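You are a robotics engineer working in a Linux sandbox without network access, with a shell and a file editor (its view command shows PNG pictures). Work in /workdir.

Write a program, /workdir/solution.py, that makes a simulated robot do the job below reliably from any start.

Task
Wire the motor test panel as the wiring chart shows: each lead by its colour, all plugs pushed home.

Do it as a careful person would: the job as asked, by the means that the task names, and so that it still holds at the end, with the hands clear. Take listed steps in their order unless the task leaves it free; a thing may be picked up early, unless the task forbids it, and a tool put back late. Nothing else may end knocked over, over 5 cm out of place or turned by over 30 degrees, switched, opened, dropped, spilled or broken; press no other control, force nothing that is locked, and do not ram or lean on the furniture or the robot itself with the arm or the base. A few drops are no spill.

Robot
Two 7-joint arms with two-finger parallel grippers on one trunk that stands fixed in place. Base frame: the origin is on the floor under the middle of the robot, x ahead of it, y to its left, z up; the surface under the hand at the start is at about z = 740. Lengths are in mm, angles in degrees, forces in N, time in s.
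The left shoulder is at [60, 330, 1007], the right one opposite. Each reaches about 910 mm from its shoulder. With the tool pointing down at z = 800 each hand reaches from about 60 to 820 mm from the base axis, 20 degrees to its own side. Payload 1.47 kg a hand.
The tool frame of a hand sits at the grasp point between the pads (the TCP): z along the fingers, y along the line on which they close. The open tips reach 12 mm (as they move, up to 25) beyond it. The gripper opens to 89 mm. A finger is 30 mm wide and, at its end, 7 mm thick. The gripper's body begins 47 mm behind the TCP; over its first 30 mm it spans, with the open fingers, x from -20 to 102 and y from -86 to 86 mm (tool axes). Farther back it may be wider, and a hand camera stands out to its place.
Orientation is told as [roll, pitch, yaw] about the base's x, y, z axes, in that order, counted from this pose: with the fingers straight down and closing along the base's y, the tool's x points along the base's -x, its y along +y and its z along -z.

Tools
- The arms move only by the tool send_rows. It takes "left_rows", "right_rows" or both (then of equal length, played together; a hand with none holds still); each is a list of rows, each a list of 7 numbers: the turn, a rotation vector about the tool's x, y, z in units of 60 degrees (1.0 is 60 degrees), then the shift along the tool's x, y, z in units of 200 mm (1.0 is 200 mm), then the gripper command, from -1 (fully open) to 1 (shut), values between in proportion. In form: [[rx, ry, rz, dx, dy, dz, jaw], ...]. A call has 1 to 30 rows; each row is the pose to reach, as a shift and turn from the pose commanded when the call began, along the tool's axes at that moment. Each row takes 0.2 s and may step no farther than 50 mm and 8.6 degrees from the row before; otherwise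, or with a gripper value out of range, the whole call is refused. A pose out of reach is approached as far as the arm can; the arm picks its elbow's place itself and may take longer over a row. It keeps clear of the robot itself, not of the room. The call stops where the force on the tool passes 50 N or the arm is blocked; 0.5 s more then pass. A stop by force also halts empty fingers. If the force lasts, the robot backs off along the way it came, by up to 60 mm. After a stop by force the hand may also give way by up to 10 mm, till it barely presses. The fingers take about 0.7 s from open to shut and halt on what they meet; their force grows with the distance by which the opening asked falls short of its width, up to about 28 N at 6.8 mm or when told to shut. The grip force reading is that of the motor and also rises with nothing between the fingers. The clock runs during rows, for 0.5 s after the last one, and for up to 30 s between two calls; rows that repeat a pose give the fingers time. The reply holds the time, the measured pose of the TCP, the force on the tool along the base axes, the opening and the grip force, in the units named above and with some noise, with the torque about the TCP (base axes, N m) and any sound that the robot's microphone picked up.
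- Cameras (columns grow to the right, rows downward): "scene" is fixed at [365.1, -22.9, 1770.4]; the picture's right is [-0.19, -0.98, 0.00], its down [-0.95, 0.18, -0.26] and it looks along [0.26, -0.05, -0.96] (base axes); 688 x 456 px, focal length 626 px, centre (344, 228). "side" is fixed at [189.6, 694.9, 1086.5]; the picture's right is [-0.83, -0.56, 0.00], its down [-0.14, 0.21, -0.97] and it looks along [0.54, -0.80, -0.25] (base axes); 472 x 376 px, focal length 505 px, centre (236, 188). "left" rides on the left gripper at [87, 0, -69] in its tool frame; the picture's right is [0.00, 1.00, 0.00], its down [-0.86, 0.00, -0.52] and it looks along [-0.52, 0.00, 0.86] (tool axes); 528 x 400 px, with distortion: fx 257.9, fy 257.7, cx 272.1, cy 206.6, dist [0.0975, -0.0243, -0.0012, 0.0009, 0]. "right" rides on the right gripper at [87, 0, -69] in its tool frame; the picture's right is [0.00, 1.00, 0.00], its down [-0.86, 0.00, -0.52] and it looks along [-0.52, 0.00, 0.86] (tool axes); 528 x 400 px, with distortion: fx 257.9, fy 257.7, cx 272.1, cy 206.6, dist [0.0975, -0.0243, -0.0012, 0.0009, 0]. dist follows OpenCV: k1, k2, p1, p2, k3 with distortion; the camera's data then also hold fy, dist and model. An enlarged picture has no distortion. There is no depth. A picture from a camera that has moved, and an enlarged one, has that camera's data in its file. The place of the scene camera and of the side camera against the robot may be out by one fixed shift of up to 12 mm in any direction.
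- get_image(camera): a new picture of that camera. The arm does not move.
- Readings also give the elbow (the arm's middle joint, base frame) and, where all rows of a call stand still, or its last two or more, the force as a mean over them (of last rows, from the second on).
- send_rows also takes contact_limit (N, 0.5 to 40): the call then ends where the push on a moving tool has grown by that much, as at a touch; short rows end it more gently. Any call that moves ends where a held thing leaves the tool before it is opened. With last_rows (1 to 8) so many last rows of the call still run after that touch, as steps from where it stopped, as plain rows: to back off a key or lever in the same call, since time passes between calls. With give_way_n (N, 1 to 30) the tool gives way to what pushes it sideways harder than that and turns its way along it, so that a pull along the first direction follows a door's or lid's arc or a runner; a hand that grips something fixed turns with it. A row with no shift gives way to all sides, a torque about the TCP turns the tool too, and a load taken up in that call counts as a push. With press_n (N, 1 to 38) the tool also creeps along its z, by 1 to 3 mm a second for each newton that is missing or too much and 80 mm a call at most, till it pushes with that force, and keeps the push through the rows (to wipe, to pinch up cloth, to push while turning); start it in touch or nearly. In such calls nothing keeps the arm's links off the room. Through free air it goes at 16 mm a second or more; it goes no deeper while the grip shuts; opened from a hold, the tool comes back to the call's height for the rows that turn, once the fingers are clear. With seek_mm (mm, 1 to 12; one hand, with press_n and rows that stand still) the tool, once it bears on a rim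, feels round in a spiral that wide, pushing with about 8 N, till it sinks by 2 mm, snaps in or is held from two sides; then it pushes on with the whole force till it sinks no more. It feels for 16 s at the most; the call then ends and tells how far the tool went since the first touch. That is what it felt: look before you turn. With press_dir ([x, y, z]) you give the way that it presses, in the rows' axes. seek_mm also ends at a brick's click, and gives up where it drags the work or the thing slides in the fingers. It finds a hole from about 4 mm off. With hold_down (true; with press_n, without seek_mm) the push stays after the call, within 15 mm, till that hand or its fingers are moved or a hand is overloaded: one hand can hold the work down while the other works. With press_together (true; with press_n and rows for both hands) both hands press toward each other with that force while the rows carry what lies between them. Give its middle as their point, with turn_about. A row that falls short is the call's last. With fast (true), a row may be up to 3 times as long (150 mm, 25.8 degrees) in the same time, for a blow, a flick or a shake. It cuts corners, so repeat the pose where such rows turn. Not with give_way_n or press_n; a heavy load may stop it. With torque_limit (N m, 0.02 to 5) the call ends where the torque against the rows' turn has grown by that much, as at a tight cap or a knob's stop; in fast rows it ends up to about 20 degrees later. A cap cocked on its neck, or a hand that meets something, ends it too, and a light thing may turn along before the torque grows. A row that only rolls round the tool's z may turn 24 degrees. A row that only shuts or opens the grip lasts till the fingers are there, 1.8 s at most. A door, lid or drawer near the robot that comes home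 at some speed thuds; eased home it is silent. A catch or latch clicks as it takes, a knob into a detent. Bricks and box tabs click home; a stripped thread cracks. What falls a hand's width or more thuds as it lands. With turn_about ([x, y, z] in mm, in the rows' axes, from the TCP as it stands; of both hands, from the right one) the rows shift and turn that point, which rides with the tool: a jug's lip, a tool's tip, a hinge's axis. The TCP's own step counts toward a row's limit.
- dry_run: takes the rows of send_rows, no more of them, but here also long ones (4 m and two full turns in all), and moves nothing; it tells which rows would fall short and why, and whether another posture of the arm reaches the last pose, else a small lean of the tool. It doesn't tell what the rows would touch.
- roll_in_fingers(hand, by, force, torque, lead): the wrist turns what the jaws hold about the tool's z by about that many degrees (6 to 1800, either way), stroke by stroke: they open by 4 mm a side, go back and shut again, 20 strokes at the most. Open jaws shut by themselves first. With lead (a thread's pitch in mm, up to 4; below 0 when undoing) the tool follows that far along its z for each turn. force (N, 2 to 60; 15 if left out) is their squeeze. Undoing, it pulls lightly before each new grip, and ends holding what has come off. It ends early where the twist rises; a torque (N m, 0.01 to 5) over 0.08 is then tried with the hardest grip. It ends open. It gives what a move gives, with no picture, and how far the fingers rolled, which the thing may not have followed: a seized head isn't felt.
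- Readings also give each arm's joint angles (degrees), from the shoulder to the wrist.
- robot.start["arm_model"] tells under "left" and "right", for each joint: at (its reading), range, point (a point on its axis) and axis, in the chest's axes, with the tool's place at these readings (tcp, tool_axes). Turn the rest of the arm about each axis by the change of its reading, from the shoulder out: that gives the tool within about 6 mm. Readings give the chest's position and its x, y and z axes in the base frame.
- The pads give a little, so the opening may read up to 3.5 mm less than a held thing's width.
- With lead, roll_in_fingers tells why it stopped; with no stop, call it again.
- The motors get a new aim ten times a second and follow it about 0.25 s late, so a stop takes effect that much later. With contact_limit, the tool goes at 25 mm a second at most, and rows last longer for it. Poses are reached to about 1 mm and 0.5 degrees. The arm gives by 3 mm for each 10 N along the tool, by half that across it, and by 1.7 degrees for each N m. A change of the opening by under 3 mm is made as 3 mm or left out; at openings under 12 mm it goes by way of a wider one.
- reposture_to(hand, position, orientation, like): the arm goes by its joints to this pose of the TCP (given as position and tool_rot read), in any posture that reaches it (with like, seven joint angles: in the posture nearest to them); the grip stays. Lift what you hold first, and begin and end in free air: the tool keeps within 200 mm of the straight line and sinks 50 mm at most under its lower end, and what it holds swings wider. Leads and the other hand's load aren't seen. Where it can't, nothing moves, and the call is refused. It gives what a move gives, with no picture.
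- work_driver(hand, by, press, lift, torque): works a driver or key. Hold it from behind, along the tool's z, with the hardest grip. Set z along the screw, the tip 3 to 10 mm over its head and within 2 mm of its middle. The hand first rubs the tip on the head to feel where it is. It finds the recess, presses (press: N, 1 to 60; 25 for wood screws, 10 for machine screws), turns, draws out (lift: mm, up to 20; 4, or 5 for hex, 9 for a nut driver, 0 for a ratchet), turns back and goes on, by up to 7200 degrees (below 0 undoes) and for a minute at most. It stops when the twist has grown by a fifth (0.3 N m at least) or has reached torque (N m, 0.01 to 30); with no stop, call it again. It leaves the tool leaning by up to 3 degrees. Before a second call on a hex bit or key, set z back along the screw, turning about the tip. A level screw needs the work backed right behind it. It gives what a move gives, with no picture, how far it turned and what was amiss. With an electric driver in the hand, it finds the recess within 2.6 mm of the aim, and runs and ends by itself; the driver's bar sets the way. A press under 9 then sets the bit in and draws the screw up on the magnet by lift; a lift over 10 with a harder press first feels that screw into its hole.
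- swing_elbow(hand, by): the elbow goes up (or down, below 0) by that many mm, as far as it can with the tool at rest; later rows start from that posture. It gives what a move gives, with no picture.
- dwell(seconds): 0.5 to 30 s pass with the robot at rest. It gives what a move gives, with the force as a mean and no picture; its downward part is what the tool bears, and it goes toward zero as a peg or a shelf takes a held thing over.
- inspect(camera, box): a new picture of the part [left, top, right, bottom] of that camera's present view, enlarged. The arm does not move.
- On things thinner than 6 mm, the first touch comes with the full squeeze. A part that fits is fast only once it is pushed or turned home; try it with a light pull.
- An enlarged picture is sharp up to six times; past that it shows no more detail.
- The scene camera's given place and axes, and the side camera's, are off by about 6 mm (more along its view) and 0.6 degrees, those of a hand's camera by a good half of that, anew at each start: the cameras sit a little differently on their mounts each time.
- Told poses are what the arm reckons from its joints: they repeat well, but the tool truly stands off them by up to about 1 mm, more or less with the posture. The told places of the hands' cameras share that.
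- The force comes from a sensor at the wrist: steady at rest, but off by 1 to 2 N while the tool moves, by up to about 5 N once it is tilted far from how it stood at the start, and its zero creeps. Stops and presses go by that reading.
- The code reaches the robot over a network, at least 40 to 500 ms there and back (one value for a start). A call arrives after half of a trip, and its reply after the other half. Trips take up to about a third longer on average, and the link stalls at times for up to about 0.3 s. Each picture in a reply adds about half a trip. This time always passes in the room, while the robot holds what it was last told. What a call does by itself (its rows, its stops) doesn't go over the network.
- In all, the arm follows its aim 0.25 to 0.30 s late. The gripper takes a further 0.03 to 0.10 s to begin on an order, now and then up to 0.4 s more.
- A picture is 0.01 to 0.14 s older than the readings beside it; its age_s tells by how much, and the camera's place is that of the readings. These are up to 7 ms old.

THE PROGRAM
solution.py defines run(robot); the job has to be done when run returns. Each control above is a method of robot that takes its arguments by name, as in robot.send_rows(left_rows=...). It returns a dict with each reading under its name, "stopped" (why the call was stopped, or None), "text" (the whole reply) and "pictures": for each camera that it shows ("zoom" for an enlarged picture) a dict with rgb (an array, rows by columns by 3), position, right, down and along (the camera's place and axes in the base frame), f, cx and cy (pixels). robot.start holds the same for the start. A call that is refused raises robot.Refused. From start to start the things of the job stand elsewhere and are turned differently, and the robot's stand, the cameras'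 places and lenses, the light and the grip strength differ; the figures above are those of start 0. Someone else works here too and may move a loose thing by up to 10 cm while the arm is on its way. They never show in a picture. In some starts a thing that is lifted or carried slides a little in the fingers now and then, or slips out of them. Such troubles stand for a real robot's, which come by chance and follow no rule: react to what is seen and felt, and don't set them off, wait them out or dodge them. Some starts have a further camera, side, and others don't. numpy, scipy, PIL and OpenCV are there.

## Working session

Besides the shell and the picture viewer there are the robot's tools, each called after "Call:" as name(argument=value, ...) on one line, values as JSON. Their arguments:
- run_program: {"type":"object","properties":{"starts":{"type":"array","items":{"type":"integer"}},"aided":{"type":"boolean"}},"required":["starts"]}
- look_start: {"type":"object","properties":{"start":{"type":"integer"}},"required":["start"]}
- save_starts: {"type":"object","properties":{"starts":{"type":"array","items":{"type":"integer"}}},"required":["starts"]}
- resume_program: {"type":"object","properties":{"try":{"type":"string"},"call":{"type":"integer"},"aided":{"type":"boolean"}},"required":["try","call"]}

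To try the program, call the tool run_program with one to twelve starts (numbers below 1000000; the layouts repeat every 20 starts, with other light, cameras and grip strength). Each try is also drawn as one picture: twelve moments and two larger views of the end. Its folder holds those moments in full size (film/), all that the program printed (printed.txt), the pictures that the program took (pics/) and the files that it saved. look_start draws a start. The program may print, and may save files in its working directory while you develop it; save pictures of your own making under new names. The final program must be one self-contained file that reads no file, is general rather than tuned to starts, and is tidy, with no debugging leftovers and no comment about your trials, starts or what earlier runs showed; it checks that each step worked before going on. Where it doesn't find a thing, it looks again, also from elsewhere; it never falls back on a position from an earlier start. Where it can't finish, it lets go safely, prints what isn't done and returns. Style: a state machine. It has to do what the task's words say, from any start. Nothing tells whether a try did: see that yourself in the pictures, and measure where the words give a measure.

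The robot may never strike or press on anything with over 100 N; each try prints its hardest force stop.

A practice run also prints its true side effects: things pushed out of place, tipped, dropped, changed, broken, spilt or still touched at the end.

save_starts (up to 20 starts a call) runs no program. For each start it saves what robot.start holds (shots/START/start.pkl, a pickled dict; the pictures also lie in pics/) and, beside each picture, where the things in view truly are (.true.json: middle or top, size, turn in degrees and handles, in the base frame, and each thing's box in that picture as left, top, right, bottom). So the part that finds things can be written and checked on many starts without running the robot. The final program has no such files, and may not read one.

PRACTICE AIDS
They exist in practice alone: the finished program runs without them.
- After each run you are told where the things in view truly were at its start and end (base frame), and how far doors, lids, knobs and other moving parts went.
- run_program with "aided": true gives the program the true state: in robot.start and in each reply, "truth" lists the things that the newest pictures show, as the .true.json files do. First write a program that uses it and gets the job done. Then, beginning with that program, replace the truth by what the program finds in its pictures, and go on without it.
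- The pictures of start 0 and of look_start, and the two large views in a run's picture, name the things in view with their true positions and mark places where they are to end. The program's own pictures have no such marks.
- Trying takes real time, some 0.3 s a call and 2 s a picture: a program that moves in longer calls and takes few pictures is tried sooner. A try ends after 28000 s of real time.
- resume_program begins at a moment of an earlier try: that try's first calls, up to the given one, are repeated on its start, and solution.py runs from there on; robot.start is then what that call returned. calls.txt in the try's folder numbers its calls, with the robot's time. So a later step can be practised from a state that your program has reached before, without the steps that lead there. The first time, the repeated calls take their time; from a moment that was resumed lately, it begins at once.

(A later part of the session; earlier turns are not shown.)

```bash
cd /workdir && cat src/g_plan.py
```

```text
# ---------------------------------------------------------------- planning

LEAN_GAP, HELD_GAP, RELEASE_GAP = 26.0, 12.0, 23.0
LIFT, HOVER = 45.0, 26.0


@dataclass
class Hold:
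    """How a plug sits in the hand: the tip of its pin and its axis, in the tool frame."""
    tip: np.ndarray
    axis: np.ndarray

    @classmethod
    def of(cls, plug, p, R):
        return cls((plug.tip - p) @ R, plug.axis @ R)

    def plug(self, colour, p, R):
        return Plug(colour, p + R @ self.tip, R @ self.axis)

    def balls(self):
        stations = np.array([3.0, 20, 38, 52])[:, None]
        return np.column_stack([self.tip - stations * self.axis, [3, 7, 7, 5]])

    def upright(self, headings):
        """Tool axes that stand the plug on its pin, with the camera to these headings."""
        R = tool_axes(headings, -np.degrees(np.arctan2(self.axis[0], self.axis[2])))
        return Rotation.from_rotvec(np.cross(R @ self.axis, -UP)).as_matrix() @ R


@dataclass
class Grasp:
    """A way to take a plug: leaning by an angle to its axis, or from above (90) at a station."""
    angle: float
    station: float = MIDDLE
    flipped: bool = False
    gap: float = LEAN_GAP
    cost: float = 0.0

    @property
    def leaning(self):
        return self.angle < 90

    def pose(self, plug):
        side = unit(np.cross(UP, plug.axis))
        frame = np.column_stack([plug.axis, side, np.cross(plug.axis, side)])
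        R = frame @ tool_axes(180 * self.flipped, 90 - self.angle)
        if not self.leaning:
            return plug.at(self.station) - 1.6 * frame[:, 2] - R[:, 2] * PAD_TIP, R
        station = PIN_END + 1.8 + 2 * PAD_HALF * np.sin(np.radians(self.angle))
        return plug.at(station) - 5.2 * frame[:, 2] - R @ [-PAD_HALF, 0, PAD_TIP], R

    def fits(self, room, plug):
        """Whether the open hand has room there and on its way down."""
        p, R = self.pose(plug)
        p, R = p + np.outer([0, 15, LIFT], UP), np.tile(R, (3, 1, 1))
        return room.ball_room(p, R, finger_balls(self.gap), bench=False).min() > 0.7 \
            and room.ball_room(p, R, body_balls(self.gap)).min() > 5


@dataclass
class Way:
    """A planned carry: the tool's poses and the arm's postures along it."""
    places: np.ndarray
    axes: np.ndarray
    postures: np.ndarray
    cost: float


@dataclass
class Plan:
    """Which arm takes a plug and how; with a place if it is only to be laid out there."""
    arm: Arm
    grasp: Grasp
    way: Way
    place: Plug = None


def ease(s, start, end):
    x = ramp(s, start, end)
    return 0.5 * x + 0.5 * x * x * (3 - 2 * x)


def carry_paths(hold, p0, R0, ends, end_axes, extras):
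    """Candidate carries to some poses: their tool places, tool axes and costs."""
    s = np.linspace(0, 1, 21)
    rear = hold.tip - PLUG_END * hold.axis
    first, places, axes, costs = p0 + R0 @ rear, [], [], []
    timings = [((0, 1), (0, 1), 0.0), ((0, 0.6), (0.3, 1), 0.2), ((0.3, 1), (0, 0.65), 0.3)]
    for p1, R1, extra in zip(ends, end_axes, extras):
        last = p1 + R1 @ rear
        least = wrap(heading_of(R1[:, 1]) - heading_of(R0[:, 1]))
        for swing in [least] + [least - 360 * np.sign(least)] * (abs(least) > 110):
            tilt = Rotation.from_matrix(turn(-swing * UP) @ R1 @ R0.T).as_rotvec(degrees=True)
            for turning, going, slow in timings:
                share = ease(s, *turning)[:, None]
                R = turn(share * swing * UP) @ turn(share * tilt) @ R0
                for raised in (0.0, 45.0, 85.0):
                    going_to = going[1] - 0.12 * (raised > 0)
                    at = first + ease(s, going[0], going_to)[:, None] * (last - first)
                    at[:, 2] = first[2] + ease(s, 0, 0.35) * (last[2] + raised - first[2]) \
                        - raised * ease(s, 0.8, 1)
                    places.append(at - R @ rear)
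                    axes.append(R)
                    costs.append(extra + slow + raised / 60 + abs(swing) / 300)
    return np.array(places), np.array(axes), np.array(costs)


def best_carry(arm, room, hold, p0, R0, starts, start_costs, ends, end_axes, extras):
    """The best carry from any of some postures to any of some poses, or None."""
    if not len(ends) or not len(starts):
        return None
    places, axes, costs = carry_paths(hold, p0, R0, ends, end_axes, extras)
    balls = np.vstack([body_balls(HELD_GAP), finger_balls(HELD_GAP)[::5], hold.balls()])
    p, R = places[:, 2::2].reshape(-1, 3), axes[:, 2::2].reshape(-1, 3, 3)
    clear = room.ball_room(p, R, balls).reshape(len(places), -1).min(1)
    cords = room.among_cords(p, R, balls).reshape(len(places), -1)
    costs = costs + (cords[:, :-1].max(1) + cords.mean(1)) / 18 + np.maximum(0, 20 - clear) / 10
    free = np.flatnonzero(clear > 8)
    free = free[np.argsort(costs[free])[:600 // len(starts)]]
    path, start = (a.ravel() for a in np.meshgrid(free, np.arange(len(starts))))
    cost, track = costs[path] + start_costs[start], starts[start][:, None]
    for k in range(1, places.shape[1]):
        if not len(path):
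            return None
        q, reached = arm.chain.solve(places[path, k], axes[path, k], track[:, -1], 5, ease=0.12)
        jump = np.abs(q - track[:, -1]).max(1)
        keep = reached & (jump < 0.55)
        cost = cost + 0.04 * arm.chain.strain(q) + 0.6 * jump ** 2
        path, cost, track = path[keep], cost[keep], np.concatenate([track, q[:, None]], 1)[keep]
    if not len(path):
        return None
    cost = cost + 0.5 * arm.chain.strain(track[:, -1])
    for k in np.argsort(cost)[:40]:
        if arm.arm_room(room, track[k, ::2], alone=True).min() > 15:
            return Way(places[path[k]], axes[path[k]], track[k], float(cost[k]))
    return None


def insertion_poses(room, hold, socket):
    """Hand poses over a socket from which a held plug can be pushed home, and their costs."""
    R = hold.upright(np.arange(0.0, 360.0, 15.0))
    home = room.panel.socket(socket) - UP * PIN_END - R @ hold.tip
    body, fingers = body_balls(RELEASE_GAP), finger_balls(RELEASE_GAP)
    clear = np.minimum(room.ball_room(home, R, body), room.ball_room(home - 70 * R[..., 2], R, body))
    snug = room.ball_room(home, R, fingers)
    costs = np.maximum(0, 25 - clear) / 12 + np.maximum(0, 4 - snug) / 4 \
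        + room.among_cords(home, R, body) / 15
    good = (clear > 6) & (snug > 0.5)
    return (home + UP * (PIN_END + HOVER))[good], R[good], costs[good]


def in_reach(arm, p, R):
    """A quick test of poses: whether the wrist would be within the arm's span."""
    tcp, tool, places, _ = arm.chain.forward(arm.chain.zero)
    wrist = p + R @ ((places[0, 5] - tcp[0]) @ tool[0])
    span = np.linalg.norm(wrist - places[0, 0], axis=-1)
    return (span < 640) & (span > 200)


def grasp_postures(arm, room, p, R):
    """A few different postures from which the hand can go down to a grasp, and their costs."""
    _, q, cost = arm.postures(room, p + UP * LIFT, R, alone=True)
    if not len(q):
        return q, cost
    down, reached = arm.chain.solve(p, R, q, 5)
    cost = 0.5 * (cost + arm.chain.strain(down)) + 0.1 * np.abs(q - arm.joints).max(1)
    chosen = []
    for k in np.argsort(cost):
        if reached[k] and len(chosen) < 3 and all(np.abs(q[k] - q[c]).max() > 1 for c in chosen):
            chosen.append(k)
    return q[chosen], cost[chosen]


def plan_grasp(arm, room, plug, grasp, goals):
    """The best carry after that grasp; goals gives the end poses and their costs for a hold."""
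    p, R = grasp.pose(plug)
    if not in_reach(arm, p, R):
        return None
    hold = Hold.of(plug, p, R)
    ends, end_axes, extras = goals(hold)
    near = in_reach(arm, ends, end_axes)
    if not near.any():
        return None
    starts, costs = grasp_postures(arm, room, p, R)
    way = best_carry(arm, room, hold, p + UP * LIFT, R, starts, costs + grasp.cost,
                     ends[near], end_axes[near], extras[near])
    return way and Plan(arm, grasp, way)


def cheapest(plans):
    return min((plan for plan in plans if plan), key=lambda plan: plan.way.cost, default=None)


def plan_insertion(arms, room, plug, socket):
    """A plan that takes a lying plug straight to its socket, or None."""
    best = None
    for grasp in (Grasp(35), Grasp(30, cost=0.8), Grasp(42, cost=1.2), Grasp(35, gap=20, cost=1.5)):
        if (best is None or best.way.cost > grasp.cost + 3) and grasp.fits(room, plug):
            best = cheapest([best] + [
                plan_grasp(arm, room, plug, grasp,
                           lambda hold: insertion_poses(room, hold, socket)) for arm in arms])
    return best


def laying_places(arms, room, plug, anchor, clutter):
    """Places on the bench from which a plug could be taken leaning, the handiest first."""
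    panel = room.panel
    spots = [(x, y) for x in range(-290, 100, 35) for y in range(-385, 386, 35)
             if x < BOARD_X[0] - 50 or abs(y) > BOARD_Y + 50]
    headings = np.arange(0.0, 360.0, 30.0)
    middle = np.repeat(panel.to_base([(x, y, BENCH_TOP + BODY_R) for x, y in spots]),
                       len(headings), axis=0)
    axis = level(np.tile(headings, len(spots)))
    p, R = Grasp(35).pose(Plug("", np.array([MIDDLE, 0, 0]), level(0.0)))
    spin = turn(np.outer(np.tile(headings, len(spots)), UP))
    p, R = middle + spin @ p, spin @ R
    good = np.any([in_reach(arm, p - 25 * R[..., 2], R) for arm in arms], axis=0)
    rear = middle - axis * (PLUG_END - MIDDLE)
    if anchor is not None:
        good &= np.linalg.norm((rear - anchor)[:, :2], axis=1) < CORD_LENGTH - 95
    good[good] = (room.ball_room(p[good], R[good], body_balls(LEAN_GAP), bench=False) > 22) \
        & (room.distance(middle[good]) > 48)
    middle, axis, rear = middle[good], axis[good], rear[good]
    source = plug.at(PLUG_END + 60) if anchor is None else anchor
    along, across = (a.reshape(-1, 1) for a in np.meshgrid(np.arange(-60, 41, 10), [-24, -12, 0, 12, 24]))
    ground = middle[:, None] + along * axis[:, None] + across * np.cross(UP, axis)[:, None]
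    moved = np.linalg.norm(middle - plug.middle, axis=1)
    costs = moved / 130 + 9 * clutter(ground).mean(1) \
        + 1.2 * (1 - (unit(rear - source) * axis).sum(1)) \
        + np.maximum(0, np.linalg.norm(middle - panel.origin, axis=1) - 230) / 90 \
        + np.maximum(0, 330 - middle[:, 0]) / 40 + 3 * (moved < 25)
    order = np.argsort(costs)
    return [(Plug(plug.colour, middle[k] + MIDDLE * axis[k], axis[k]), costs[k]) for k in order]


def laying_pose(grasp, hold, place):
    """The hand's pose that lays a held plug level at a place."""
    R = grasp.pose(place)[1]
    R = Rotation.from_rotvec(np.cross(R @ hold.axis, place.axis)).as_matrix() @ R
    return place.tip - R @ hold.tip, R


def laying_goals(grasp, place):
    """Where a carry to a place ends: behind it and above it, so that the cord trails."""
    def goals(hold):
        p, R = laying_pose(grasp, hold, place)
        return (p - 45 * place.axis + UP * LIFT)[None], R[None], np.zeros(1)
    return goals


def plan_laying(arms, room, plug, socket, anchor, clutter, grasps):
    """A plan that lays a plug where it can be taken to its socket from, or None."""
    grasps = [grasp for grasp in grasps if grasp.fits(room, plug)]
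    best, tried, good = None, [], 0
    for place, cost in laying_places(arms, room, plug, anchor, clutter) if grasps else []:
        if any(place.axis @ other.axis > 0.99 and np.linalg.norm(place.tip - other.tip) < 75
               for other in tried):
            continue
        tried.append(place)
        onward = cheapest(plan_grasp(arm, room, place, Grasp(35),
                                     lambda hold: insertion_poses(room, hold, socket))
                          for arm in arms)
        plan = onward and cheapest(plan_grasp(arm, room, plug, grasp, laying_goals(grasp, place))
                                   for arm in arms for grasp in grasps[:2])
        if plan:
            plan.place, plan.way.cost = place, cost + onward.way.cost + 0.5 * plan.way.cost
            best, good = cheapest([best, plan]), good + 1
        if good >= 3 or (best and onward and onward.way.cost < 2.5) or len(tried) > 30:
            break
    return best
```

```bash
cd /workdir && cat src/h_job.py src/dev.py
```

```text
# ---------------------------------------------------------------- the job

class State(Enum):
    SURVEY = auto()
    CHOOSE = auto()
    FIND = auto()
    PLAN = auto()
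    TAKE = auto()
    LAY = auto()
    CARRY = auto()
    ENTER = auto()
    PUSH = auto()
    RELEASE = auto()
    FINISH = auto()
    DONE = auto()


LOOKOUTS = [(-100, -250), (-100, 250), (-190, 0), (70, -330), (70, 330), (-10, 0),
            (-200, -380), (-200, 380)]
PLUG_SEEN = 0.55


def note(*words):  # DEV
    print(*words)  # DEV


class Job:
    """The state machine: each state is a method that gives the next state."""

    def __init__(self, robot):
        self.link = Link(robot)
        self.arms = [Arm(self.link, "left"), Arm(self.link, "right")]
        self.arms[0].other, self.arms[1].other = self.arms[::-1]
        self.eyes = {arm: Eye(arm) for arm in self.arms}
        self.panel = self.room = None
        self.filled = {}  # socket: the colour plugged into it
        self.whereabouts = {}  # colour: where a loose plug of it was last seen
        self.rounds = dict.fromkeys(WIRING, 0)
        self.colour = self.socket = self.plug = self.course = self.hold = self.arm = None
        self.overviews, self.plugs, self.tries, self.shun_leaning = [], [], 0, False
        self.hole = self.idle_force = None

    def run(self):
        state = State.SURVEY
        while state is not State.DONE:
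            self.link.robot.tag = state.name; note(f"-- {self.link.last['time']:.0f}s #{self.link.robot.n} {state.name} {self.colour} {self.socket}")  # DEV
            state = getattr(self, state.name.lower())()

    # Helpers

    def use(self, arm):
        """Let one arm work while the other stands aside."""
        arm.other.park(self.room)
        self.arm = arm
        return self.eyes[arm]

    def open_sockets(self, colour):
        return [name for name in WIRING[colour] if name not in self.filled]

    def anchor(self):
        """Where the cord of the present lead is held by its other plug, if that is in."""
        for name in WIRING[self.colour]:
            if name in self.filled:
                return self.panel.socket(name) + UP * (PLUG_END - PIN_END)
        return None

    def look_over(self, spot, headings=range(0, 360, 30)):
        """A wide view of the bench about a spot, or None."""
        for arm in self.arms if spot[1] > 0 else self.arms[::-1]:
            eye = self.use(arm)
            if arm.look_at(self.room, spot, 345, headings, (0, 12, 25)):
                if arm.gap < 80:
                    arm.set_gap(FULL_GAP)
                return eye.overview()
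        return None

    def uneven(self, plug):
        return self.room.distance(plug.at([0, MIDDLE, PLUG_END])).min() < 9

    def examine(self, guess):
        """A closer look at a spotted plug from where the arm stands."""
        guess = rest_on_panel(guess, self.panel)
        view = self.eyes[self.arm].shoot(guess.surround(22))
        loose = self.uneven(guess)
        return fit_lying(guess, [view], 3, 14 if loose else 3, 6 if loose else 1)

    def loose_plugs(self, view):
        """The loose plugs of the present colour in a wide view."""
        plugs, wanted = [], len(self.open_sockets(self.colour))
        for guess in spot_plugs(view, self.colour, self.panel.bench + BODY_R, 6):
            if len(plugs) == wanted or guess.score < 0.35:
                break
            plug = self.examine(guess)
            note(f"   spot {guess.score:.2f} fit {plug.score:.2f}", dev_plug(self, plug))  # DEV
            if plug.score > PLUG_SEEN and \
                    all(np.linalg.norm(plug.middle - other.middle) > 8 for other in plugs):
                plugs.append(plug)
        return plugs

    def holding(self):
        return 9.5 < self.arm.gap < 14.5

    def see_hold(self, slack):
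        """Measure how the plug sits in the hand; False if it isn't seen there."""
        p, R = self.arm.pose
        guess = self.hold.plug(self.colour, p, R)
        view = self.eyes[self.arm].shoot(guess.surround(12))
        for scale in (slack, 3 * slack):
            plug = fit_plug(guess, [view], R.T * [[1.5 * scale], [1.0], [1.5 * scale]],
                            [R[:, 1] * 4 * scale, np.cross(R[:, 1], guess.axis) * 1.2], 13)
            if plug.score > 0.4:
                break
        hold = Hold.of(plug, p, R)
        note(f"   hold {plug.score:.2f} tip {hold.tip} angle {np.degrees(np.arctan2(hold.axis[0], hold.axis[2])):.1f} side {np.degrees(hold.axis[1]):.1f}", dev_plug(self, plug))  # DEV
        if plug.score > 0.4:
            self.hold = hold
        return plug.score > 0.4

    def tip(self):
        p, R = self.arm.pose
        return p + R @ self.hold.tip

    def travel(self, way):
        """Carry along a way, feeling for snags; False if it was cut short."""
        arm = self.arm
        for k in range(1, len(way.places), 4):
            part = slice(k, k + 4)
            p, R, q = way.places[part][-1], way.axes[part][-1], way.postures[part][-1]
            free = arm.trace(way.places[part], way.axes[part], contact_limit=7)
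            if not free or not self.holding():
                note("   travel stopped", k, self.link.last["stopped"], arm.gap)  # DEV
                return False
            if np.abs(arm.joints - q).max() > 0.25 or np.linalg.norm(arm.pose[0] - p) > 6:
                note("   posture off by", np.degrees(np.abs(arm.joints - q).max()).round(), np.linalg.norm(arm.pose[0] - p).round())  # DEV
                arm.repose(q, p, R)
        return self.holding()

    def carry_to(self, goals):
        """Plan the carry anew for the plug as it sits, and make it."""
        arm = self.arm
        way = best_carry(arm, self.room, self.hold, *arm.pose, arm.joints[None], np.zeros(1),
                         *goals(self.hold))
        note("   carry", way and f"cost {way.cost:.1f} to heading {heading_of(way.axes[-1][:, 1]) + 90:.0f} top {way.places[:, 2].max():.0f}")  # DEV
        return way is not None and self.travel(way)

    def let_go(self):
        """Set down whatever the hand holds, open it and draw back."""
        arm = self.arm
        if self.holding():
            arm.shift(-UP * max(self.tip()[2] - self.panel.bench, 1), step=4, contact_limit=2.5)
        arm.set_gap(LEAN_GAP)
        arm.shift(-30 * arm.pose[1][:, 2] + 15 * UP, contact_limit=8)
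        arm.shift(60 * UP, contact_limit=8)
        return State.FIND

    # States

    def survey(self):
        """Find the panel, and with it how the hand cameras sit."""
        self.panel, score = find_panel([View(p) for p in self.link.last["pictures"].values()])
        self.room, sightings = Room(self.panel), []
        corners = self.panel.to_base([[x, y, 0] for x in (-70, 70) for y in (-135, 135)])
        for arm in self.arms:
            eye = self.use(arm)
            for headings, slants in (((60, 90, 120), (0, 10, 25)), ((150, 180, 210), (50, 40)),
                                     ((-120, -90, -60), (0, 10, 25)), ((0, 30, -30), (-25, -15))):
                if arm.look_at(self.room, self.panel.origin, 270, arm.sign * np.array(headings), slants):
                    view = eye.shoot(corners)
                    sightings.append((view, find_collars(view, self.panel, SOCKETS, 20)))
        self.panel, mounts, misfit = adjust(self.panel, [s for s in sightings if len(s[1]) > 3])
        note("   panel", self.panel.pose, mounts, round(misfit, 2), [len(s[1]) for s in sightings])  # DEV
        for arm in self.arms:
            arm.mount = mounts[arm.side]
        self.room = Room(self.panel)
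        for spot in LOOKOUTS[:2]:
            view = self.look_over(self.panel.to_base([*spot, BENCH_TOP]))
            for colour in WIRING if view else ():
                for plug in spot_plugs(view, colour, self.panel.bench + BODY_R, 1):
                    if plug.score > getattr(self.whereabouts.get(colour), "score", 0.45):
                        self.whereabouts[colour] = plug
        return State.CHOOSE

    def choose(self):
        """Take up the next socket: the present lead's other one, or a new lead's first."""
        colours = [c for c in WIRING if self.open_sockets(c) and self.rounds[c] < 2]
        if not colours:
            return State.FINISH
        self.colour = min(colours, key=lambda c: (self.rounds[c], len(self.open_sockets(c))))
        self.socket = self.open_sockets(self.colour)[0]
        self.tries, self.shun_leaning = 0, False
        return State.FIND

    def find(self):
        """Look for the lead's loose plugs, first where one was last seen."""
        self.tries += 1
        spots = [self.panel.to_base([x, y, BENCH_TOP]) for x, y in LOOKOUTS]
        if self.colour in self.whereabouts:
            last = self.whereabouts[self.colour].middle
            anchor = self.anchor()
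            if anchor is not None:
                last = anchor + (last - anchor) * min(1, 230 / np.linalg.norm(last - anchor))
            spots.sort(key=lambda spot: np.linalg.norm(spot - last))
            spots.insert(0, np.array([*last[:2], self.panel.bench]))
        self.overviews = []
        for spot in spots if self.tries <= 7 else ():
            view = self.look_over(spot)
            self.overviews += [view] if view else []
            self.plugs = self.loose_plugs(view) if view else []
            if self.plugs:
                return State.PLAN
        self.rounds[self.colour] += 1
        return State.CHOOSE

    def plan(self):
        """Choose a plug, an arm and a grasp: straight to the socket, or to a better place."""
        options = [(plan_insertion(self.arms, self.room, plug, self.socket), plug)
                   for plug in self.plugs if not self.shun_leaning]
        options = [(plan, plug) for plan, plug in options if plan]
        if not options or min(plan.way.cost for plan, _ in options) > 7:
            clutter = clutter_map(self.overviews)
            grasps = [Grasp(90, station, flipped, gap) for gap in (LEAN_GAP, 19)
                      for station in (MIDDLE, 38, 20, 48, 10) for flipped in (False, True)]
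            for plug in self.plugs:
                plan = plan_laying(self.arms, self.room, plug, self.socket, self.anchor(),
                                   clutter, grasps)
                if plan:
                    plan.way.cost += 4
                    options.append((plan, plug))
        if not options:
            return State.FIND
        self.course, self.plug = min(options, key=lambda option: option[0].way.cost)
        for other in self.plugs:
            if other is not self.plug or len(self.plugs) == 1:
                self.whereabouts[self.colour] = other
        c = self.course; note("   plan", c.arm.side, c.grasp, f"cost {c.way.cost:.1f}", self.plug.middle, round(heading_of(self.plug.axis)), "->", c.place and (c.place.middle, round(heading_of(c.place.axis))))  # DEV
        return State.TAKE

    def take(self):
        """Go over the plug, look again, go down on it, grip it and lift it."""
        arm, grasp, way = self.course.arm, self.course.grasp, self.course.way
        eye = self.use(arm)
        arm.set_gap(grasp.gap)
        _, route = arm.route(self.room, way.postures[:1], np.zeros(1))
        if not route or not arm.follow(route, way.places[0], way.axes[0]):
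            note("   no route")  # DEV
            return State.FIND
        loose = self.uneven(self.plug)
        plug = fit_lying(self.plug, [eye.shoot(self.plug.surround(18))], 3, 8 if loose else 3,
                         4 if loose else 0.8)
        note(f"   refit {plug.score:.2f} moved {plug.middle - self.plug.middle}", dev_plug(self, plug))  # DEV
        if plug.score < PLUG_SEEN - 0.1:
            return State.FIND
        p, R = grasp.pose(plug)
        arm.move(p + UP * 22, R)
        clear = arm.move(p + UP * 6, R, contact_limit=4, step=4, rest=0)
        touched = not clear or not arm.move(p - UP * (3 if grasp.leaning else 0), R, step=1,
                                            contact_limit=3, rest=0)
        short = arm.pose[0][2] - p[2]
        note(f"   down: touched {touched} short {short:.1f} off {arm.pose[0] - p}")  # DEV
        if touched:
            arm.shift(UP * 0.8)
        if short < (2.2 if grasp.leaning else 3):
            arm.set_gap(0)
            note("   gap", arm.gap)  # DEV
            self.hold = Hold.of(plug, *arm.pose)
            self.hold.tip[1] = self.hold.axis[1] = 0
            if 10.3 < arm.gap < (12.9 if grasp.leaning else 14) and \
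                    arm.shift(UP * LIFT, step=5, contact_limit=7) and self.holding():
                self.see_hold(1.0)
                return State.LAY if self.course.place else State.CARRY
        self.shun_leaning = grasp.leaning
        return self.let_go()

    def lay(self):
        """Lay the held plug out at the chosen place."""
        arm, place, grasp = self.arm, self.course.place, self.course.grasp
        if not self.carry_to(laying_goals(grasp, place)):
            return self.let_go()
        p, R = laying_pose(grasp, self.hold, place)
        if arm.move(p + UP * 7, R, step=5, contact_limit=5, rest=0):
            arm.move(p - UP * 2, R, step=1.5, contact_limit=2.5, rest=0)
        arm.set_gap(LEAN_GAP)
        arm.shift(UP * 70)
        self.shun_leaning = False
        self.whereabouts[self.colour] = place
        plug = fit_lying(place, [self.eyes[arm].shoot(place.surround(22))], 4, 3, 0.8)
        note(f"   laid {plug.score:.2f} moved {plug.middle - place.middle}", dev_plug(self, plug))  # DEV
        self.tries += 1
        if plug.score < PLUG_SEEN or self.tries > 7:
            return State.FIND
        self.plugs = [plug]
        return State.PLAN

    def carry(self):
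        """Swing the held plug upright and bring it over its socket."""
        if not self.carry_to(lambda hold: insertion_poses(self.room, hold, self.socket)):
            return self.let_go()
        return State.ENTER

    def aim(self):
        """Measure plug and socket from one place, and stand the plug just over the hole."""
        arm = self.arm
        self.see_hold(0.6)
        empty = [name for name in SOCKETS if name not in self.filled
                 and np.linalg.norm(SOCKETS[name] - SOCKETS[self.socket]) < 125]
        frame = np.array([self.panel.socket(name) for name in empty])[:, None] \
            + 16 * level(np.arange(0.0, 360.0, 90.0))
        self.hole, count = sight_socket(self.eyes[arm].shoot(frame), self.panel, self.socket, empty)
        note(f"   hole from {count}: {self.hole - self.panel.socket(self.socket)}")  # DEV
        R = arm.pose[1]
        R = Rotation.from_rotvec(np.cross(R @ self.hold.axis, -UP)).as_matrix() @ R
        arm.move(self.hole + UP * 10 - R @ self.hold.tip, R, step=8)
        return R

    def enter(self):
        """Feel the pin into the hole: where aimed, else at points round about."""
        arm, R = self.arm, self.aim()
        out, side = unit(R[:, 0] * [1, 1, 0]), R[:, 1]
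        probes = [(0, 0), (1.7, 0), (-1.7, 0), (0.9, 1.5), (-0.9, -1.5), (-0.9, 1.5), (0.9, -1.5),
                  (3.3, 0), (-3.3, 0), (2.6, 1.5), (-2.6, -1.5), (2.6, -1.5), (-2.6, 1.5),
                  (0, 3), (0, -3)]
        for a, b in probes:
            target = self.hole + a * out + b * side
            for _ in range(3):
                arm.shift(target + UP * 4 - self.tip(), step=4)
                if np.linalg.norm((target - self.tip())[:2]) < 0.4:
                    break
            self.idle_force = arm.force
            arm.shift(-UP * 7, step=1.4, contact_limit=4)
            for _ in range(4):
                force = arm.force - self.idle_force
                note(f"   probe {a} {b}: at {self.tip() - self.hole} F {force}")  # DEV
                if self.hole[2] - self.tip()[2] > 4.6:
                    return State.PUSH
                if force[2] > 7:
                    break
                arm.shift([*0.3 * force[:2], -np.clip((8.5 - force[2]) * 0.7, 1, 3)], step=4)
            self.eyes[arm].shoot(self.hole + 14 * np.vstack([np.eye(3), -np.eye(3)]))  # DEV
            self.unload()
            if not self.holding():
                break
        return self.let_go()

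    def unload(self):
        """Ease off till the hand hardly presses any more."""
        for _ in range(5):
            force = self.arm.force - self.idle_force
            if np.linalg.norm(force) < 3:
                break
            self.arm.shift(force * [0.25, 0.25, 0.45], step=6)

    def push(self):
        """Push the plug home, yielding sideways so that the pin doesn't jam."""
        arm, self.link.heard = self.arm, ""
        for _ in range(40):
            force, depth = arm.force - self.idle_force, self.hole[2] - self.tip()[2]
            note(f"   push {depth:.1f} F {force} {self.link.heard}")  # DEV
            if "snap" in self.link.heard or force[2] > 40 or depth > PIN_END + 3:
                break
            arm.shift([*0.35 * force[:2], -2.2])
        self.snapped = "snap" in self.link.heard
        return State.RELEASE

    def release(self):
        """Let go of the plug, draw back and see that it stands home."""
        arm = self.arm
        self.unload()
        arm.set_gap(RELEASE_GAP)
        back = -arm.pose[1][:, 2]
        free = arm.shift(45 * back, step=5, contact_limit=5)
        socket = self.hole
        guess = Plug(self.colour, socket - UP * PIN_END, -UP)
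        self.eyes[arm].shoot(guess.surround(20))
        free = free and arm.shift(40 * back + 70 * UP, step=5, contact_limit=5)
        note(f"   snapped {self.snapped} free {free}", dev_plug(self, guess))  # DEV
        self.link.robot.get_image(camera="scene")  # DEV
        if not self.snapped:
            return State.FINISH
        self.filled[self.socket] = self.colour
        self.room = Room(self.panel, self.filled)
        return State.CHOOSE

    def finish(self):
        """Take the hands clear and say what isn't done."""
        for arm in self.arms:
            arm.park(self.room)
        for colour in WIRING:
            for name in self.open_sockets(colour):
                print(f"Not done: the {colour} lead is not plugged into {name}.")
        return State.DONE


def run(robot):
    robot = Spy(robot)  # DEV
    Job(robot).run()


# ======== DEV ========
import pickle as _pk, time as _tm
np.set_printoptions(precision=1, suppress=True, linewidth=200)
class Spy:
    """Logs calls, keeps pictures (as jpg-free png are in pics/) with readings and truth."""
    def __init__(s, robot):
        s._r=robot; s.start=dict(robot.start); s.Refused=robot.Refused; s.last=robot.start; s.n=0; s.shots=[]; s.tag=''; s.log=open('log.txt','w'); s.t0=_tm.time(); s.truth=None
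    def __getattr__(s, name):
        def f(**k):
            try: r=getattr(s._r,name)(**k)
            except s._r.Refused as e:
                s.log.write(f'   REFUSED {name} {e}\n'); s.log.flush(); print('   REFUSED',name,str(e)[:200]); raise
            s.n+=1
            if 'truth' in r: s.truth=r['truth']
            if name in('inspect','get_image'):
                pic=dict(list(r['pictures'].values())[0]); rgb=pic.pop('rgb')
                pic['png']=cv2.imencode('.jpg',rgb[:,:,::-1],[1,97])[1].tobytes()
                pic.update(n=s.n,tag=s.tag,cam=k['camera'],read={a:b for a,b in s.last.items() if a not in('pictures','truth','text','arm_model')},truth=r.get('truth'),extra=dict(SPY_EXTRA))
                with open('shots.pk','ab') as o: _pk.dump(pic,o)
                s.log.write(f'{s.n} {name} {k} [{s.tag}]\n')
                if name=='get_image' and 'left_position' not in r: r={**s.last,**r}
            else:
                s.last=r
                h=k.get('hand') or ('left' if 'left_rows' in k else 'right')
                ex=[x[:110] for x in r['text'].split('\n') if not x.startswith(('left_','right_','time','chest','left joints','right joints'))]
                o={a:b for a,b in k.items() if a not in('left_rows','right_rows','hand','position','orientation','like')}
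                lk=' like_err %.0f'%np.abs(np.array(k['like'])-r[h+'_joint angles']).max() if 'like' in k else ''
                s.log.write(f"{s.n} t={r['time']} {name[:4]} {h[0]} {r[h+'_position']} {r[h+'_tool_rot']} F{np.array(r.get(h+'_mean force',r[h+'_ft_force']))} g{r[h+'_finger_gap']} q{np.round(r[h+'_joint angles']).astype(int)} el{np.round(r[h+'_elbow']).astype(int)}{lk} {o or ''} {ex or ''}\n")
            s.log.flush()
            return r
        return f
SPY_EXTRA={}

def dev_plug(job,p):
    T=job.link.robot.truth
    s=f'at {p.at(26.5)} h{heading_of(p.axis):.0f} p{np.degrees(np.arcsin(p.axis[2])):.0f}'
    T=[t for t in T or [] if t['name']==p.colour+' plug']
    if not T: return s
    t=min(T,key=lambda t:np.linalg.norm(p.at(26.5)-t['centre']))
    return s+f" err {p.at(26.5)-t['centre']} tilt {t.get('tilt')}"
```

```bash
cd /workdir && ls runs/013_start7 runs/013_start9 | head -40; for s in 0 1 7 9; do echo == $s; grep -n -i "block\|outside" runs/013_start$s/log.txt | cut -c1-420 | head -12; done
```

```text
runs/013_start7:
calls.txt
film
film.png
log.txt
pics
printed.txt
shots.pk
solution.py

runs/013_start9:
calls.txt
film
film.png
log.txt
pics
printed.txt
shots.pk
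solution.py
== 0
== 1
== 7
3:3 t=3.6 repo r [430.2, -183.4, 1063.3] [1.5, 1.4, -16.9] F[ 0.  -0.1 -0.1] g88.7 q[  40  -16  -17  117   -3   79 -139] el[  44 -364 1302] like_err 81  ['the right forearm leant on something, up to 24 N', 'stops so far: 1', 'stopped (right hand): the arm was blocked; the commanded pose is now the measured one']
4:4 t=5.5 repo r [424.5, -203.2, 1064.6] [1.5, 2.0, -22.8] F[ 0.1 -0.1 -0.2] g88.7 q[  32  -18  -12  119   -1   79 -136] el[  30 -361 1301] like_err 42  ['the right forearm leant on something, up to 29 N', 'stops so far: 2', 'stopped (right hand): the arm was blocked; the commanded pose is now the measured one']
5:5 t=6.8 repo r [408.4, -241.1, 1067.5] [1.4, 2.1, -35.3] F[ 0.1 -0.2 -0.1] g88.7 q[  25  -24  -10  123   -2   80 -128] el[   1 -368 1296] like_err 34  ['the right forearm leant on something, up to 43 N', 'stops so far: 3', 'stopped (right hand): the arm was blocked (forearm on something outside); the commanded pose is now the measur']
44:44 t=54.6 repo r [530.8, -216.7, 819.9] [-1.1, 54.0, -24.6] F[-0.7 -2.1 -2.2] g25.9 q[  -8   57   18   66   11  107 -149] el[ 332 -354 1126] like_err 5  ['the right forearm leant on something, up to 39 N', 'hardest press of base, trunk or arm so far: 34 N', 'stops so far: 4', 'stopped (right hand): the arm was blocked; the commanded pose is now the measured one']
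45:45 t=56.0 repo r [537.5, -238.4, 914.6] [0.6, 41.7, -25.4] F[-0.5 -1.5 -1.5] g25.9 q[ -14   39   21   77    9  102 -148] el[ 280 -363 1205] like_err 14  ['the right forearm leant on something, up to 68 N', 'hardest press of base, trunk or arm so far: 38 N', 'stops so far: 5', 'stopped (right hand): the arm was blocked; the commanded pose is now the measured one']
46:46 t=57.1 repo r [535.0, -239.8, 921.3] [0.4, 40.8, -26.0] F[-0.9 -1.6 -1.4] g25.9 q[ -14   37   21   78    9  102 -147] el[ 274 -363 1211] like_err 13  ['the right forearm leant on something, up to 31 N', 'hardest press of base, trunk or arm so far: 38 N', 'stops so far: 6', 'stopped (right hand): the arm was blocked (forearm on something outside); the commanded pose is now the measur']
47:47 t=58.4 repo r [532.5, -258.2, 959.2] [0.2, 34.9, -28.2] F[-0.6 -1.6 -0.9] g25.9 q[ -16   29   21   82    9  100 -147] el[ 243 -362 1240] like_err 5  ['the right forearm leant on something, up to 60 N', 'hardest press of base, trunk or arm so far: 38 N', 'stops so far: 7', 'stopped (right hand): the arm was blocked; the commanded pose is now the measured one']
== 9
```

```bash
cd /workdir && cat ld.py mont.py common.py; cat p1.py; cat src/x_seat.py
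```

```text
import pickle,cv2,numpy as np
def load(run):
    out=[]
    with open(f'/workdir/runs/{run}/shots.pk','rb') as f:
        while True:
            try: p=pickle.load(f)
            except EOFError: break
            p['rgb']=np.ascontiguousarray(cv2.imdecode(np.frombuffer(p.pop('png'),np.uint8),1)[:,:,::-1]); out.append(p)
    return out
import sys,cv2,numpy as np,os
def mont(out,files,cols=3,scale=1.0):
    ims=[cv2.imread(f) if isinstance(f,str) else f for f in files]
    H=max(i.shape[0] for i in ims);W=max(i.shape[1] for i in ims)
    rows=(len(ims)+cols-1)//cols
    M=np.zeros((rows*H,cols*W,3),np.uint8)
    for k,i in enumerate(ims):
        r,c=divmod(k,cols); M[r*H:r*H+i.shape[0],c*W:c*W+i.shape[1]]=i
        if isinstance(files[k],str): cv2.putText(M,os.path.basename(files[k])[:-4],(c*W+5,r*H+18),0,0.55,(255,0,255),1)
    if scale!=1: M=cv2.resize(M,None,fx=scale,fy=scale,interpolation=cv2.INTER_AREA if scale<1 else cv2.INTER_CUBIC)
    cv2.imwrite(out,M)
if __name__=='__main__':
    mont('v/m.png',sys.argv[3:],int(sys.argv[1]),float(sys.argv[2]))
import sys,pickle,time,glob; sys.path.insert(0,'/workdir')
from ld import *; from mont import mont
import os
PARTS=[f for f in sorted(glob.glob('/workdir/src/[a-w]_*.py'))]
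exec(''.join(open(f).read() for f in PARTS))
np.set_printoptions(precision=2,suppress=True,linewidth=200)
def calviews(run,tags):
    pose,m,_=pickle.load(open('/workdir/cal.pk','rb'))[run]; out=[]
    for s in load(run):
        if s['tag'] in tags:
            v=View(s,m[s['cam']]); v.side=s['cam']; v.s=s; h=v.side
            v.tool=(np.array(s['read'][h+'_position']),Rotation.from_euler('xyz',s['read'][h+'_tool_rot'],degrees=True).as_matrix()@HAND_DOWN); v.gap=s['read'][h+'_finger_gap']
            out.append(v)
    return Panel(*pose),out
RUNS=sorted(r.split('/')[-1] for r in glob.glob('/workdir/runs/01[01]_*'))

import re
def runcal(run):
    t=[l for l in open(f'/workdir/runs/{run}/printed.txt') if l.startswith('   panel')][0]
    a=re.findall(r'array\(\[(.*?)\]\)',t)
    return Panel(*map(float,re.search(r'\[(.*?)\]',t)[1].split())),{s:np.array([float(x) for x in m.split(',')]) for s,m in zip(('left','right'),a)}
def stitch(four,M):
    size=np.array([1056,800]); focal=2.08*258; centre=2*np.array([271.6,206.1]); canvas=np.zeros((800,1056,3),np.uint8)
    for s in four:
        view=View(s,M[s['cam']]); scale=focal/view.focal[0]
        cv2.warpAffine(view.rgb,np.column_stack([np.eye(2)*scale,centre-scale*view.centre]),canvas.shape[1::-1],canvas,borderMode=cv2.BORDER_TRANSPARENT)
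    view.rgb,view.focal,view.centre=canvas,np.full(2,focal),centre; view.n=four[0]['n']; view.side=four[0]['cam']
    return view
exec(open('common.py').read())
import json
class FakeRobot: pass
def setup(k):
    st=pickle.load(open(f'shots/{k}/start.pkl','rb')); r=FakeRobot(); r.start=st; link=Link(r)
    L,Rr=Arm(link,'left'),Arm(link,'right'); L.other,Rr.other=Rr,L
    panel=find_panel([View(p) for p in st['pictures'].values()])[0]
    panel=Panel(round((panel.pose[0]-540)/50)*50+540,round((panel.pose[1]-20)/50)*50+20,785,0)
    T={}
    for f in glob.glob(f'shots/{k}/pics/*.true.json'):
        j=json.load(open(f)); j=j if isinstance(j,list) else j.get('things',j)
        for t in j:
            if t['name'].endswith('plug'): T[tuple(t['centre'])]=t
    return [L,Rr],panel,list(T.values())
if __name__=='__main__':
  for k in map(int,sys.argv[1:]):
    arms,panel,T=setup(k); print('start',k,panel.pose); filled=[]
    for c,socks in WIRING.items():
        for t,so in zip([t for t in T if t['name'].startswith(c)],socks):
            room=Room(panel,filled); a=level(t['yaw']-90); plug=Plug(c,np.array(t['centre'])+a*26.5,a)
            t0=time.time(); pl=plan_insertion(arms,room,plug,so); t1=time.time()
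            s=f'  {c:6} {so:10} {plug.middle[:2].round()} h{heading_of(a):.0f}: '
            if pl: s+=f'{pl.arm.side} a{pl.grasp.angle} c{pl.way.cost:.1f} ->h{heading_of(pl.way.axes[-1][:,1])+90:.0f} zmax {pl.way.places[:,2].max():.0f}'
            s+=f' ({t1-t0:.1f}s)'
            if not pl or pl.way.cost>6:
                pl=plan_laying(arms,room,plug,so,None,lambda g:np.zeros(g.shape[:-1]),[Grasp(90,MIDDLE,f) for f in(False,True)])
                s+=' LAY '+(f'{pl.arm.side} c{pl.way.cost:.1f} at {pl.place.middle[:2].round()} h{heading_of(pl.place.axis):.0f}' if pl else 'NONE')+f' ({time.time()-t1:.1f}s)'
            print(s,flush=True); filled.append(so)
import pickle
def run(robot):
    st=dict(robot.start); m=pickle.load(open('/workdir/shots/0/start.pkl','rb'))
    robot=Spy(robot); link=Link(robot)
    side=min(('left','right'),key=lambda s:st[s+'_position'][2])
    link.last={**st,'arm_model':m['arm_model']}
    arm=Arm(link,side); arm.jaw=1-2*23/FULL_GAP
    r=robot.get_image(camera=side); p,R=arm.pose
    def plug():
        r=robot.inspect(camera=side,box=[160,120,400,302])
        return min([t for t in r['truth'] if 'plug' in t['name']],key=lambda t:np.linalg.norm(np.array(t['centre'])-p))
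    t=plug(); print(t['name'],t['centre'])
    sh=np.array([*t['centre'][:2],813.0])
    corner=np.array([16,0,24.7])
    arm.move(sh+UP*7-R@corner,R,step=5); print('corner',arm.pose[0]+arm.pose[1]@corner-sh, arm.force); plug()
    f0=arm.force
    arm.set_gap(0); print('gap',arm.gap,arm.force-f0); plug(); link.heard=''
    for k in range(22):
        f=arm.force-f0; print(k,arm.pose[0]+arm.pose[1]@corner-sh,f,arm.gap,link.heard)
        if f[2]>38: break
        arm.shift([*0.35*f[:2],-3])
    print(plug()['centre'])
    for _ in range(5):
        f=arm.force-f0
        if np.linalg.norm(f)<3: break
        arm.shift(f*[0.25,0.25,0.45],step=6)
    arm.set_gap(23); arm.shift(-20*R[:,2]); print(plug()['centre'])
```

```bash
cd /workdir && head -12 runs/013_start7/printed.txt; ls runs/013_start7/film; python3 mont.py 2 1 shots/7/pics/*scene.png shots/7/pics/*side.png runs/013_start7/film/* 2>&1 | head; ls shots/7/pics; cat shots/7/pics/*scene.true.json | head -c 3000
```

```text
-- 0s #2 SURVEY None None
   panel [639.5  69.9 785.1   0.2] {'left': array([-1.8,  1.8, -3. , -0.1, -0. ,  0.1]), 'right': array([ 0.8,  1.6, -5.9,  0.1, -0.1,  0.2])} 0.14 [9, 9, 9, 10, 7, 10, 10]
-- 42s #34 CHOOSE None None
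-- 42s #34 FIND red SUPPLY OUT
   spot 0.84 fit 0.81 at [ 493.2 -253.6  746. ] h156 p0 err [ 0.2  0.4 -0. ] tilt 90
   spot 0.83 fit 0.80 at [ 510.4 -214.2  746.1] h156 p0 err [-0.6 -0.2  0.1] tilt 90
-- 48s #42 PLAN red SUPPLY OUT
   plan right Grasp(angle=35, station=29.5, flipped=False, gap=26.0, cost=0.0) cost 0.7 [ 513.2 -215.4  746.1] 156 -> None
-- 48s #42 TAKE red SUPPLY OUT
   no route
-- 55s #44 FIND red SUPPLY OUT
   spot 0.86 fit 0.81 at [ 492.9 -253.5  745.7] h156 p0 err [-0.1  0.5 -0.3] tilt 90
00_0s.png
01_23s.png
02_48s.png
03_67s.png
04_91s.png
05_116s.png
06_141s.png
07_178s.png
08_224s.png
09_251s.png
10_313s.png
11_361s.png
000_left.json
000_left.png
000_left.true.json
000_right.json
000_right.png
000_right.true.json
000_scene.json
000_scene.png
000_scene.true.json
000_side.json
000_side.png
000_side.true.json
{"time_s": 0.0, "things": [{"name": "red lead", "centre": [605.0, -280.0, 743.0], "corners": [[517.0, -264.0, 746.0], [662.0, -321.0, 742.0], [675.0, -294.0, 742.0], [535.0, -225.0, 746.0]], "top_z": 746.0, "box": [164, 140, 239, 222]}, {"name": "red plug", "centre": [511.0, -214.0, 746.0], "size": [12.0, 12.0, 54.0], "yaw": -114.0, "tilt": 90, "foot_top_z": [738.0, 754.0], "box": [237, 133, 259, 157]}, {"name": "red plug", "centre": [493.0, -254.0, 746.0], "size": [12.0, 12.0, 54.0], "yaw": -114.0, "tilt": 90, "foot_top_z": [738.0, 754.0], "box": [219, 118, 240, 142]}, {"name": "yellow lead", "centre": [702.0, 309.0, 743.0], "corners": [[614.0, 296.0, 746.0], [630.0, 256.0, 746.0], [771.0, 322.0, 742.0], [761.0, 352.0, 742.0]], "top_z": 746.0, "box": [485, 283, 523, 379]}, {"name": "yellow plug", "centre": [590.0, 286.0, 746.0], "size": [12.0, 12.0, 54.0], "yaw": -67.0, "tilt": 90, "foot_top_z": [738.0, 754.0], "box": [504, 252, 513, 283]}, {"name":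 "yellow plug", "centre": [606.0, 246.0, 746.0], "size": [12.0, 12.0, 54.0], "yaw": -67.0, "tilt": 90, "foot_top_z": [738.0, 754.0], "box": [479, 255, 488, 286]}, {"name": "blue lead", "centre": [548.0, -66.0, 743.0], "corners": [[495.0, 7.0, 746.0], [562.0, -138.0, 742.0], [586.0, -128.0, 742.0], [513.0, 9.0, 745.0]], "top_z": 746.0, "box": [278, 172, 371, 203]}, {"name": "blue plug", "centre": [471.0, -1.0, 746.0], "size": [12.0, 12.0, 54.0], "yaw": -71.0, "tilt": 90, "foot_top_z": [738.0, 754.0], "box": [366, 142, 373, 172]}, {"name": "blue plug", "centre": [484.0, -42.0, 746.0], "size": [12.0, 12.0, 54.0], "yaw": -71.0, "tilt": 90, "foot_top_z": [738.0, 754.0], "box": [342, 143, 349, 173]}, {"name": "green lead", "centre": [708.0, -310.0, 743.0], "corners": [[620.0, -324.0, 746.0], [776.0, -331.0, 742.0], [776.0, -296.0, 742.0], [623.0, -282.0, 747.0]], "top_z": 747.0, "box": [138, 186, 193, 278]}, {"name": "green plug", "centre": [597.0, -280.0, 746.0], "size": [12.0, 12.0, 54.0], "yaw": -94.0, "tilt": 88, "foot_top_z": [737.0, 755.0], "box": [191, 166, 205, 195]}, {"name": "green plug", "centre": [594.0, -322.0, 746.0], "size": [12.0, 12.0, 54.0], "yaw": -95.0, "tilt": 90, "foot_top_z": [738.0, 754.0], "box": [168, 158, 182, 187]}, {"name": "black lead", "centre": [607.0, 428.0, 743.0], "corners": [[521.0, 408.0, 746.0], [540.0, 370.0, 746.0], [677.0, 445.0, 742.0], [659.0, 475.0, 742.0]], "top_z": 746.0, "box": [561, 250, 605, 345]}, {"name": "black plug", "centre": [497.0, 396.0, 746.0], "size": [12.0, 12.0, 54.0], "yaw": -63.0, "tilt": 90, "foot_top_z": [738.0, 754.0], "box": [578, 220, 588, 250]}, {"name": "black plug", "centre": [517.0, 358.0, 746.0], "size": [12.0, 12.0, 54.0], "yaw": -63.0, "tilt": 90, "foot_top_z": [738.0, 754.0], "box": [554, 224, 564, 255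]}, {"name": "melted brown coupler", "centre": [572.0, 580.0, 747.0], "size": [28.0, 28.0, 15.0], "yaw": -90.0, "tilt": 0, "foot_top_z": [740.0, 755.0], "box": [664, 298, 683, 314]}]}
```

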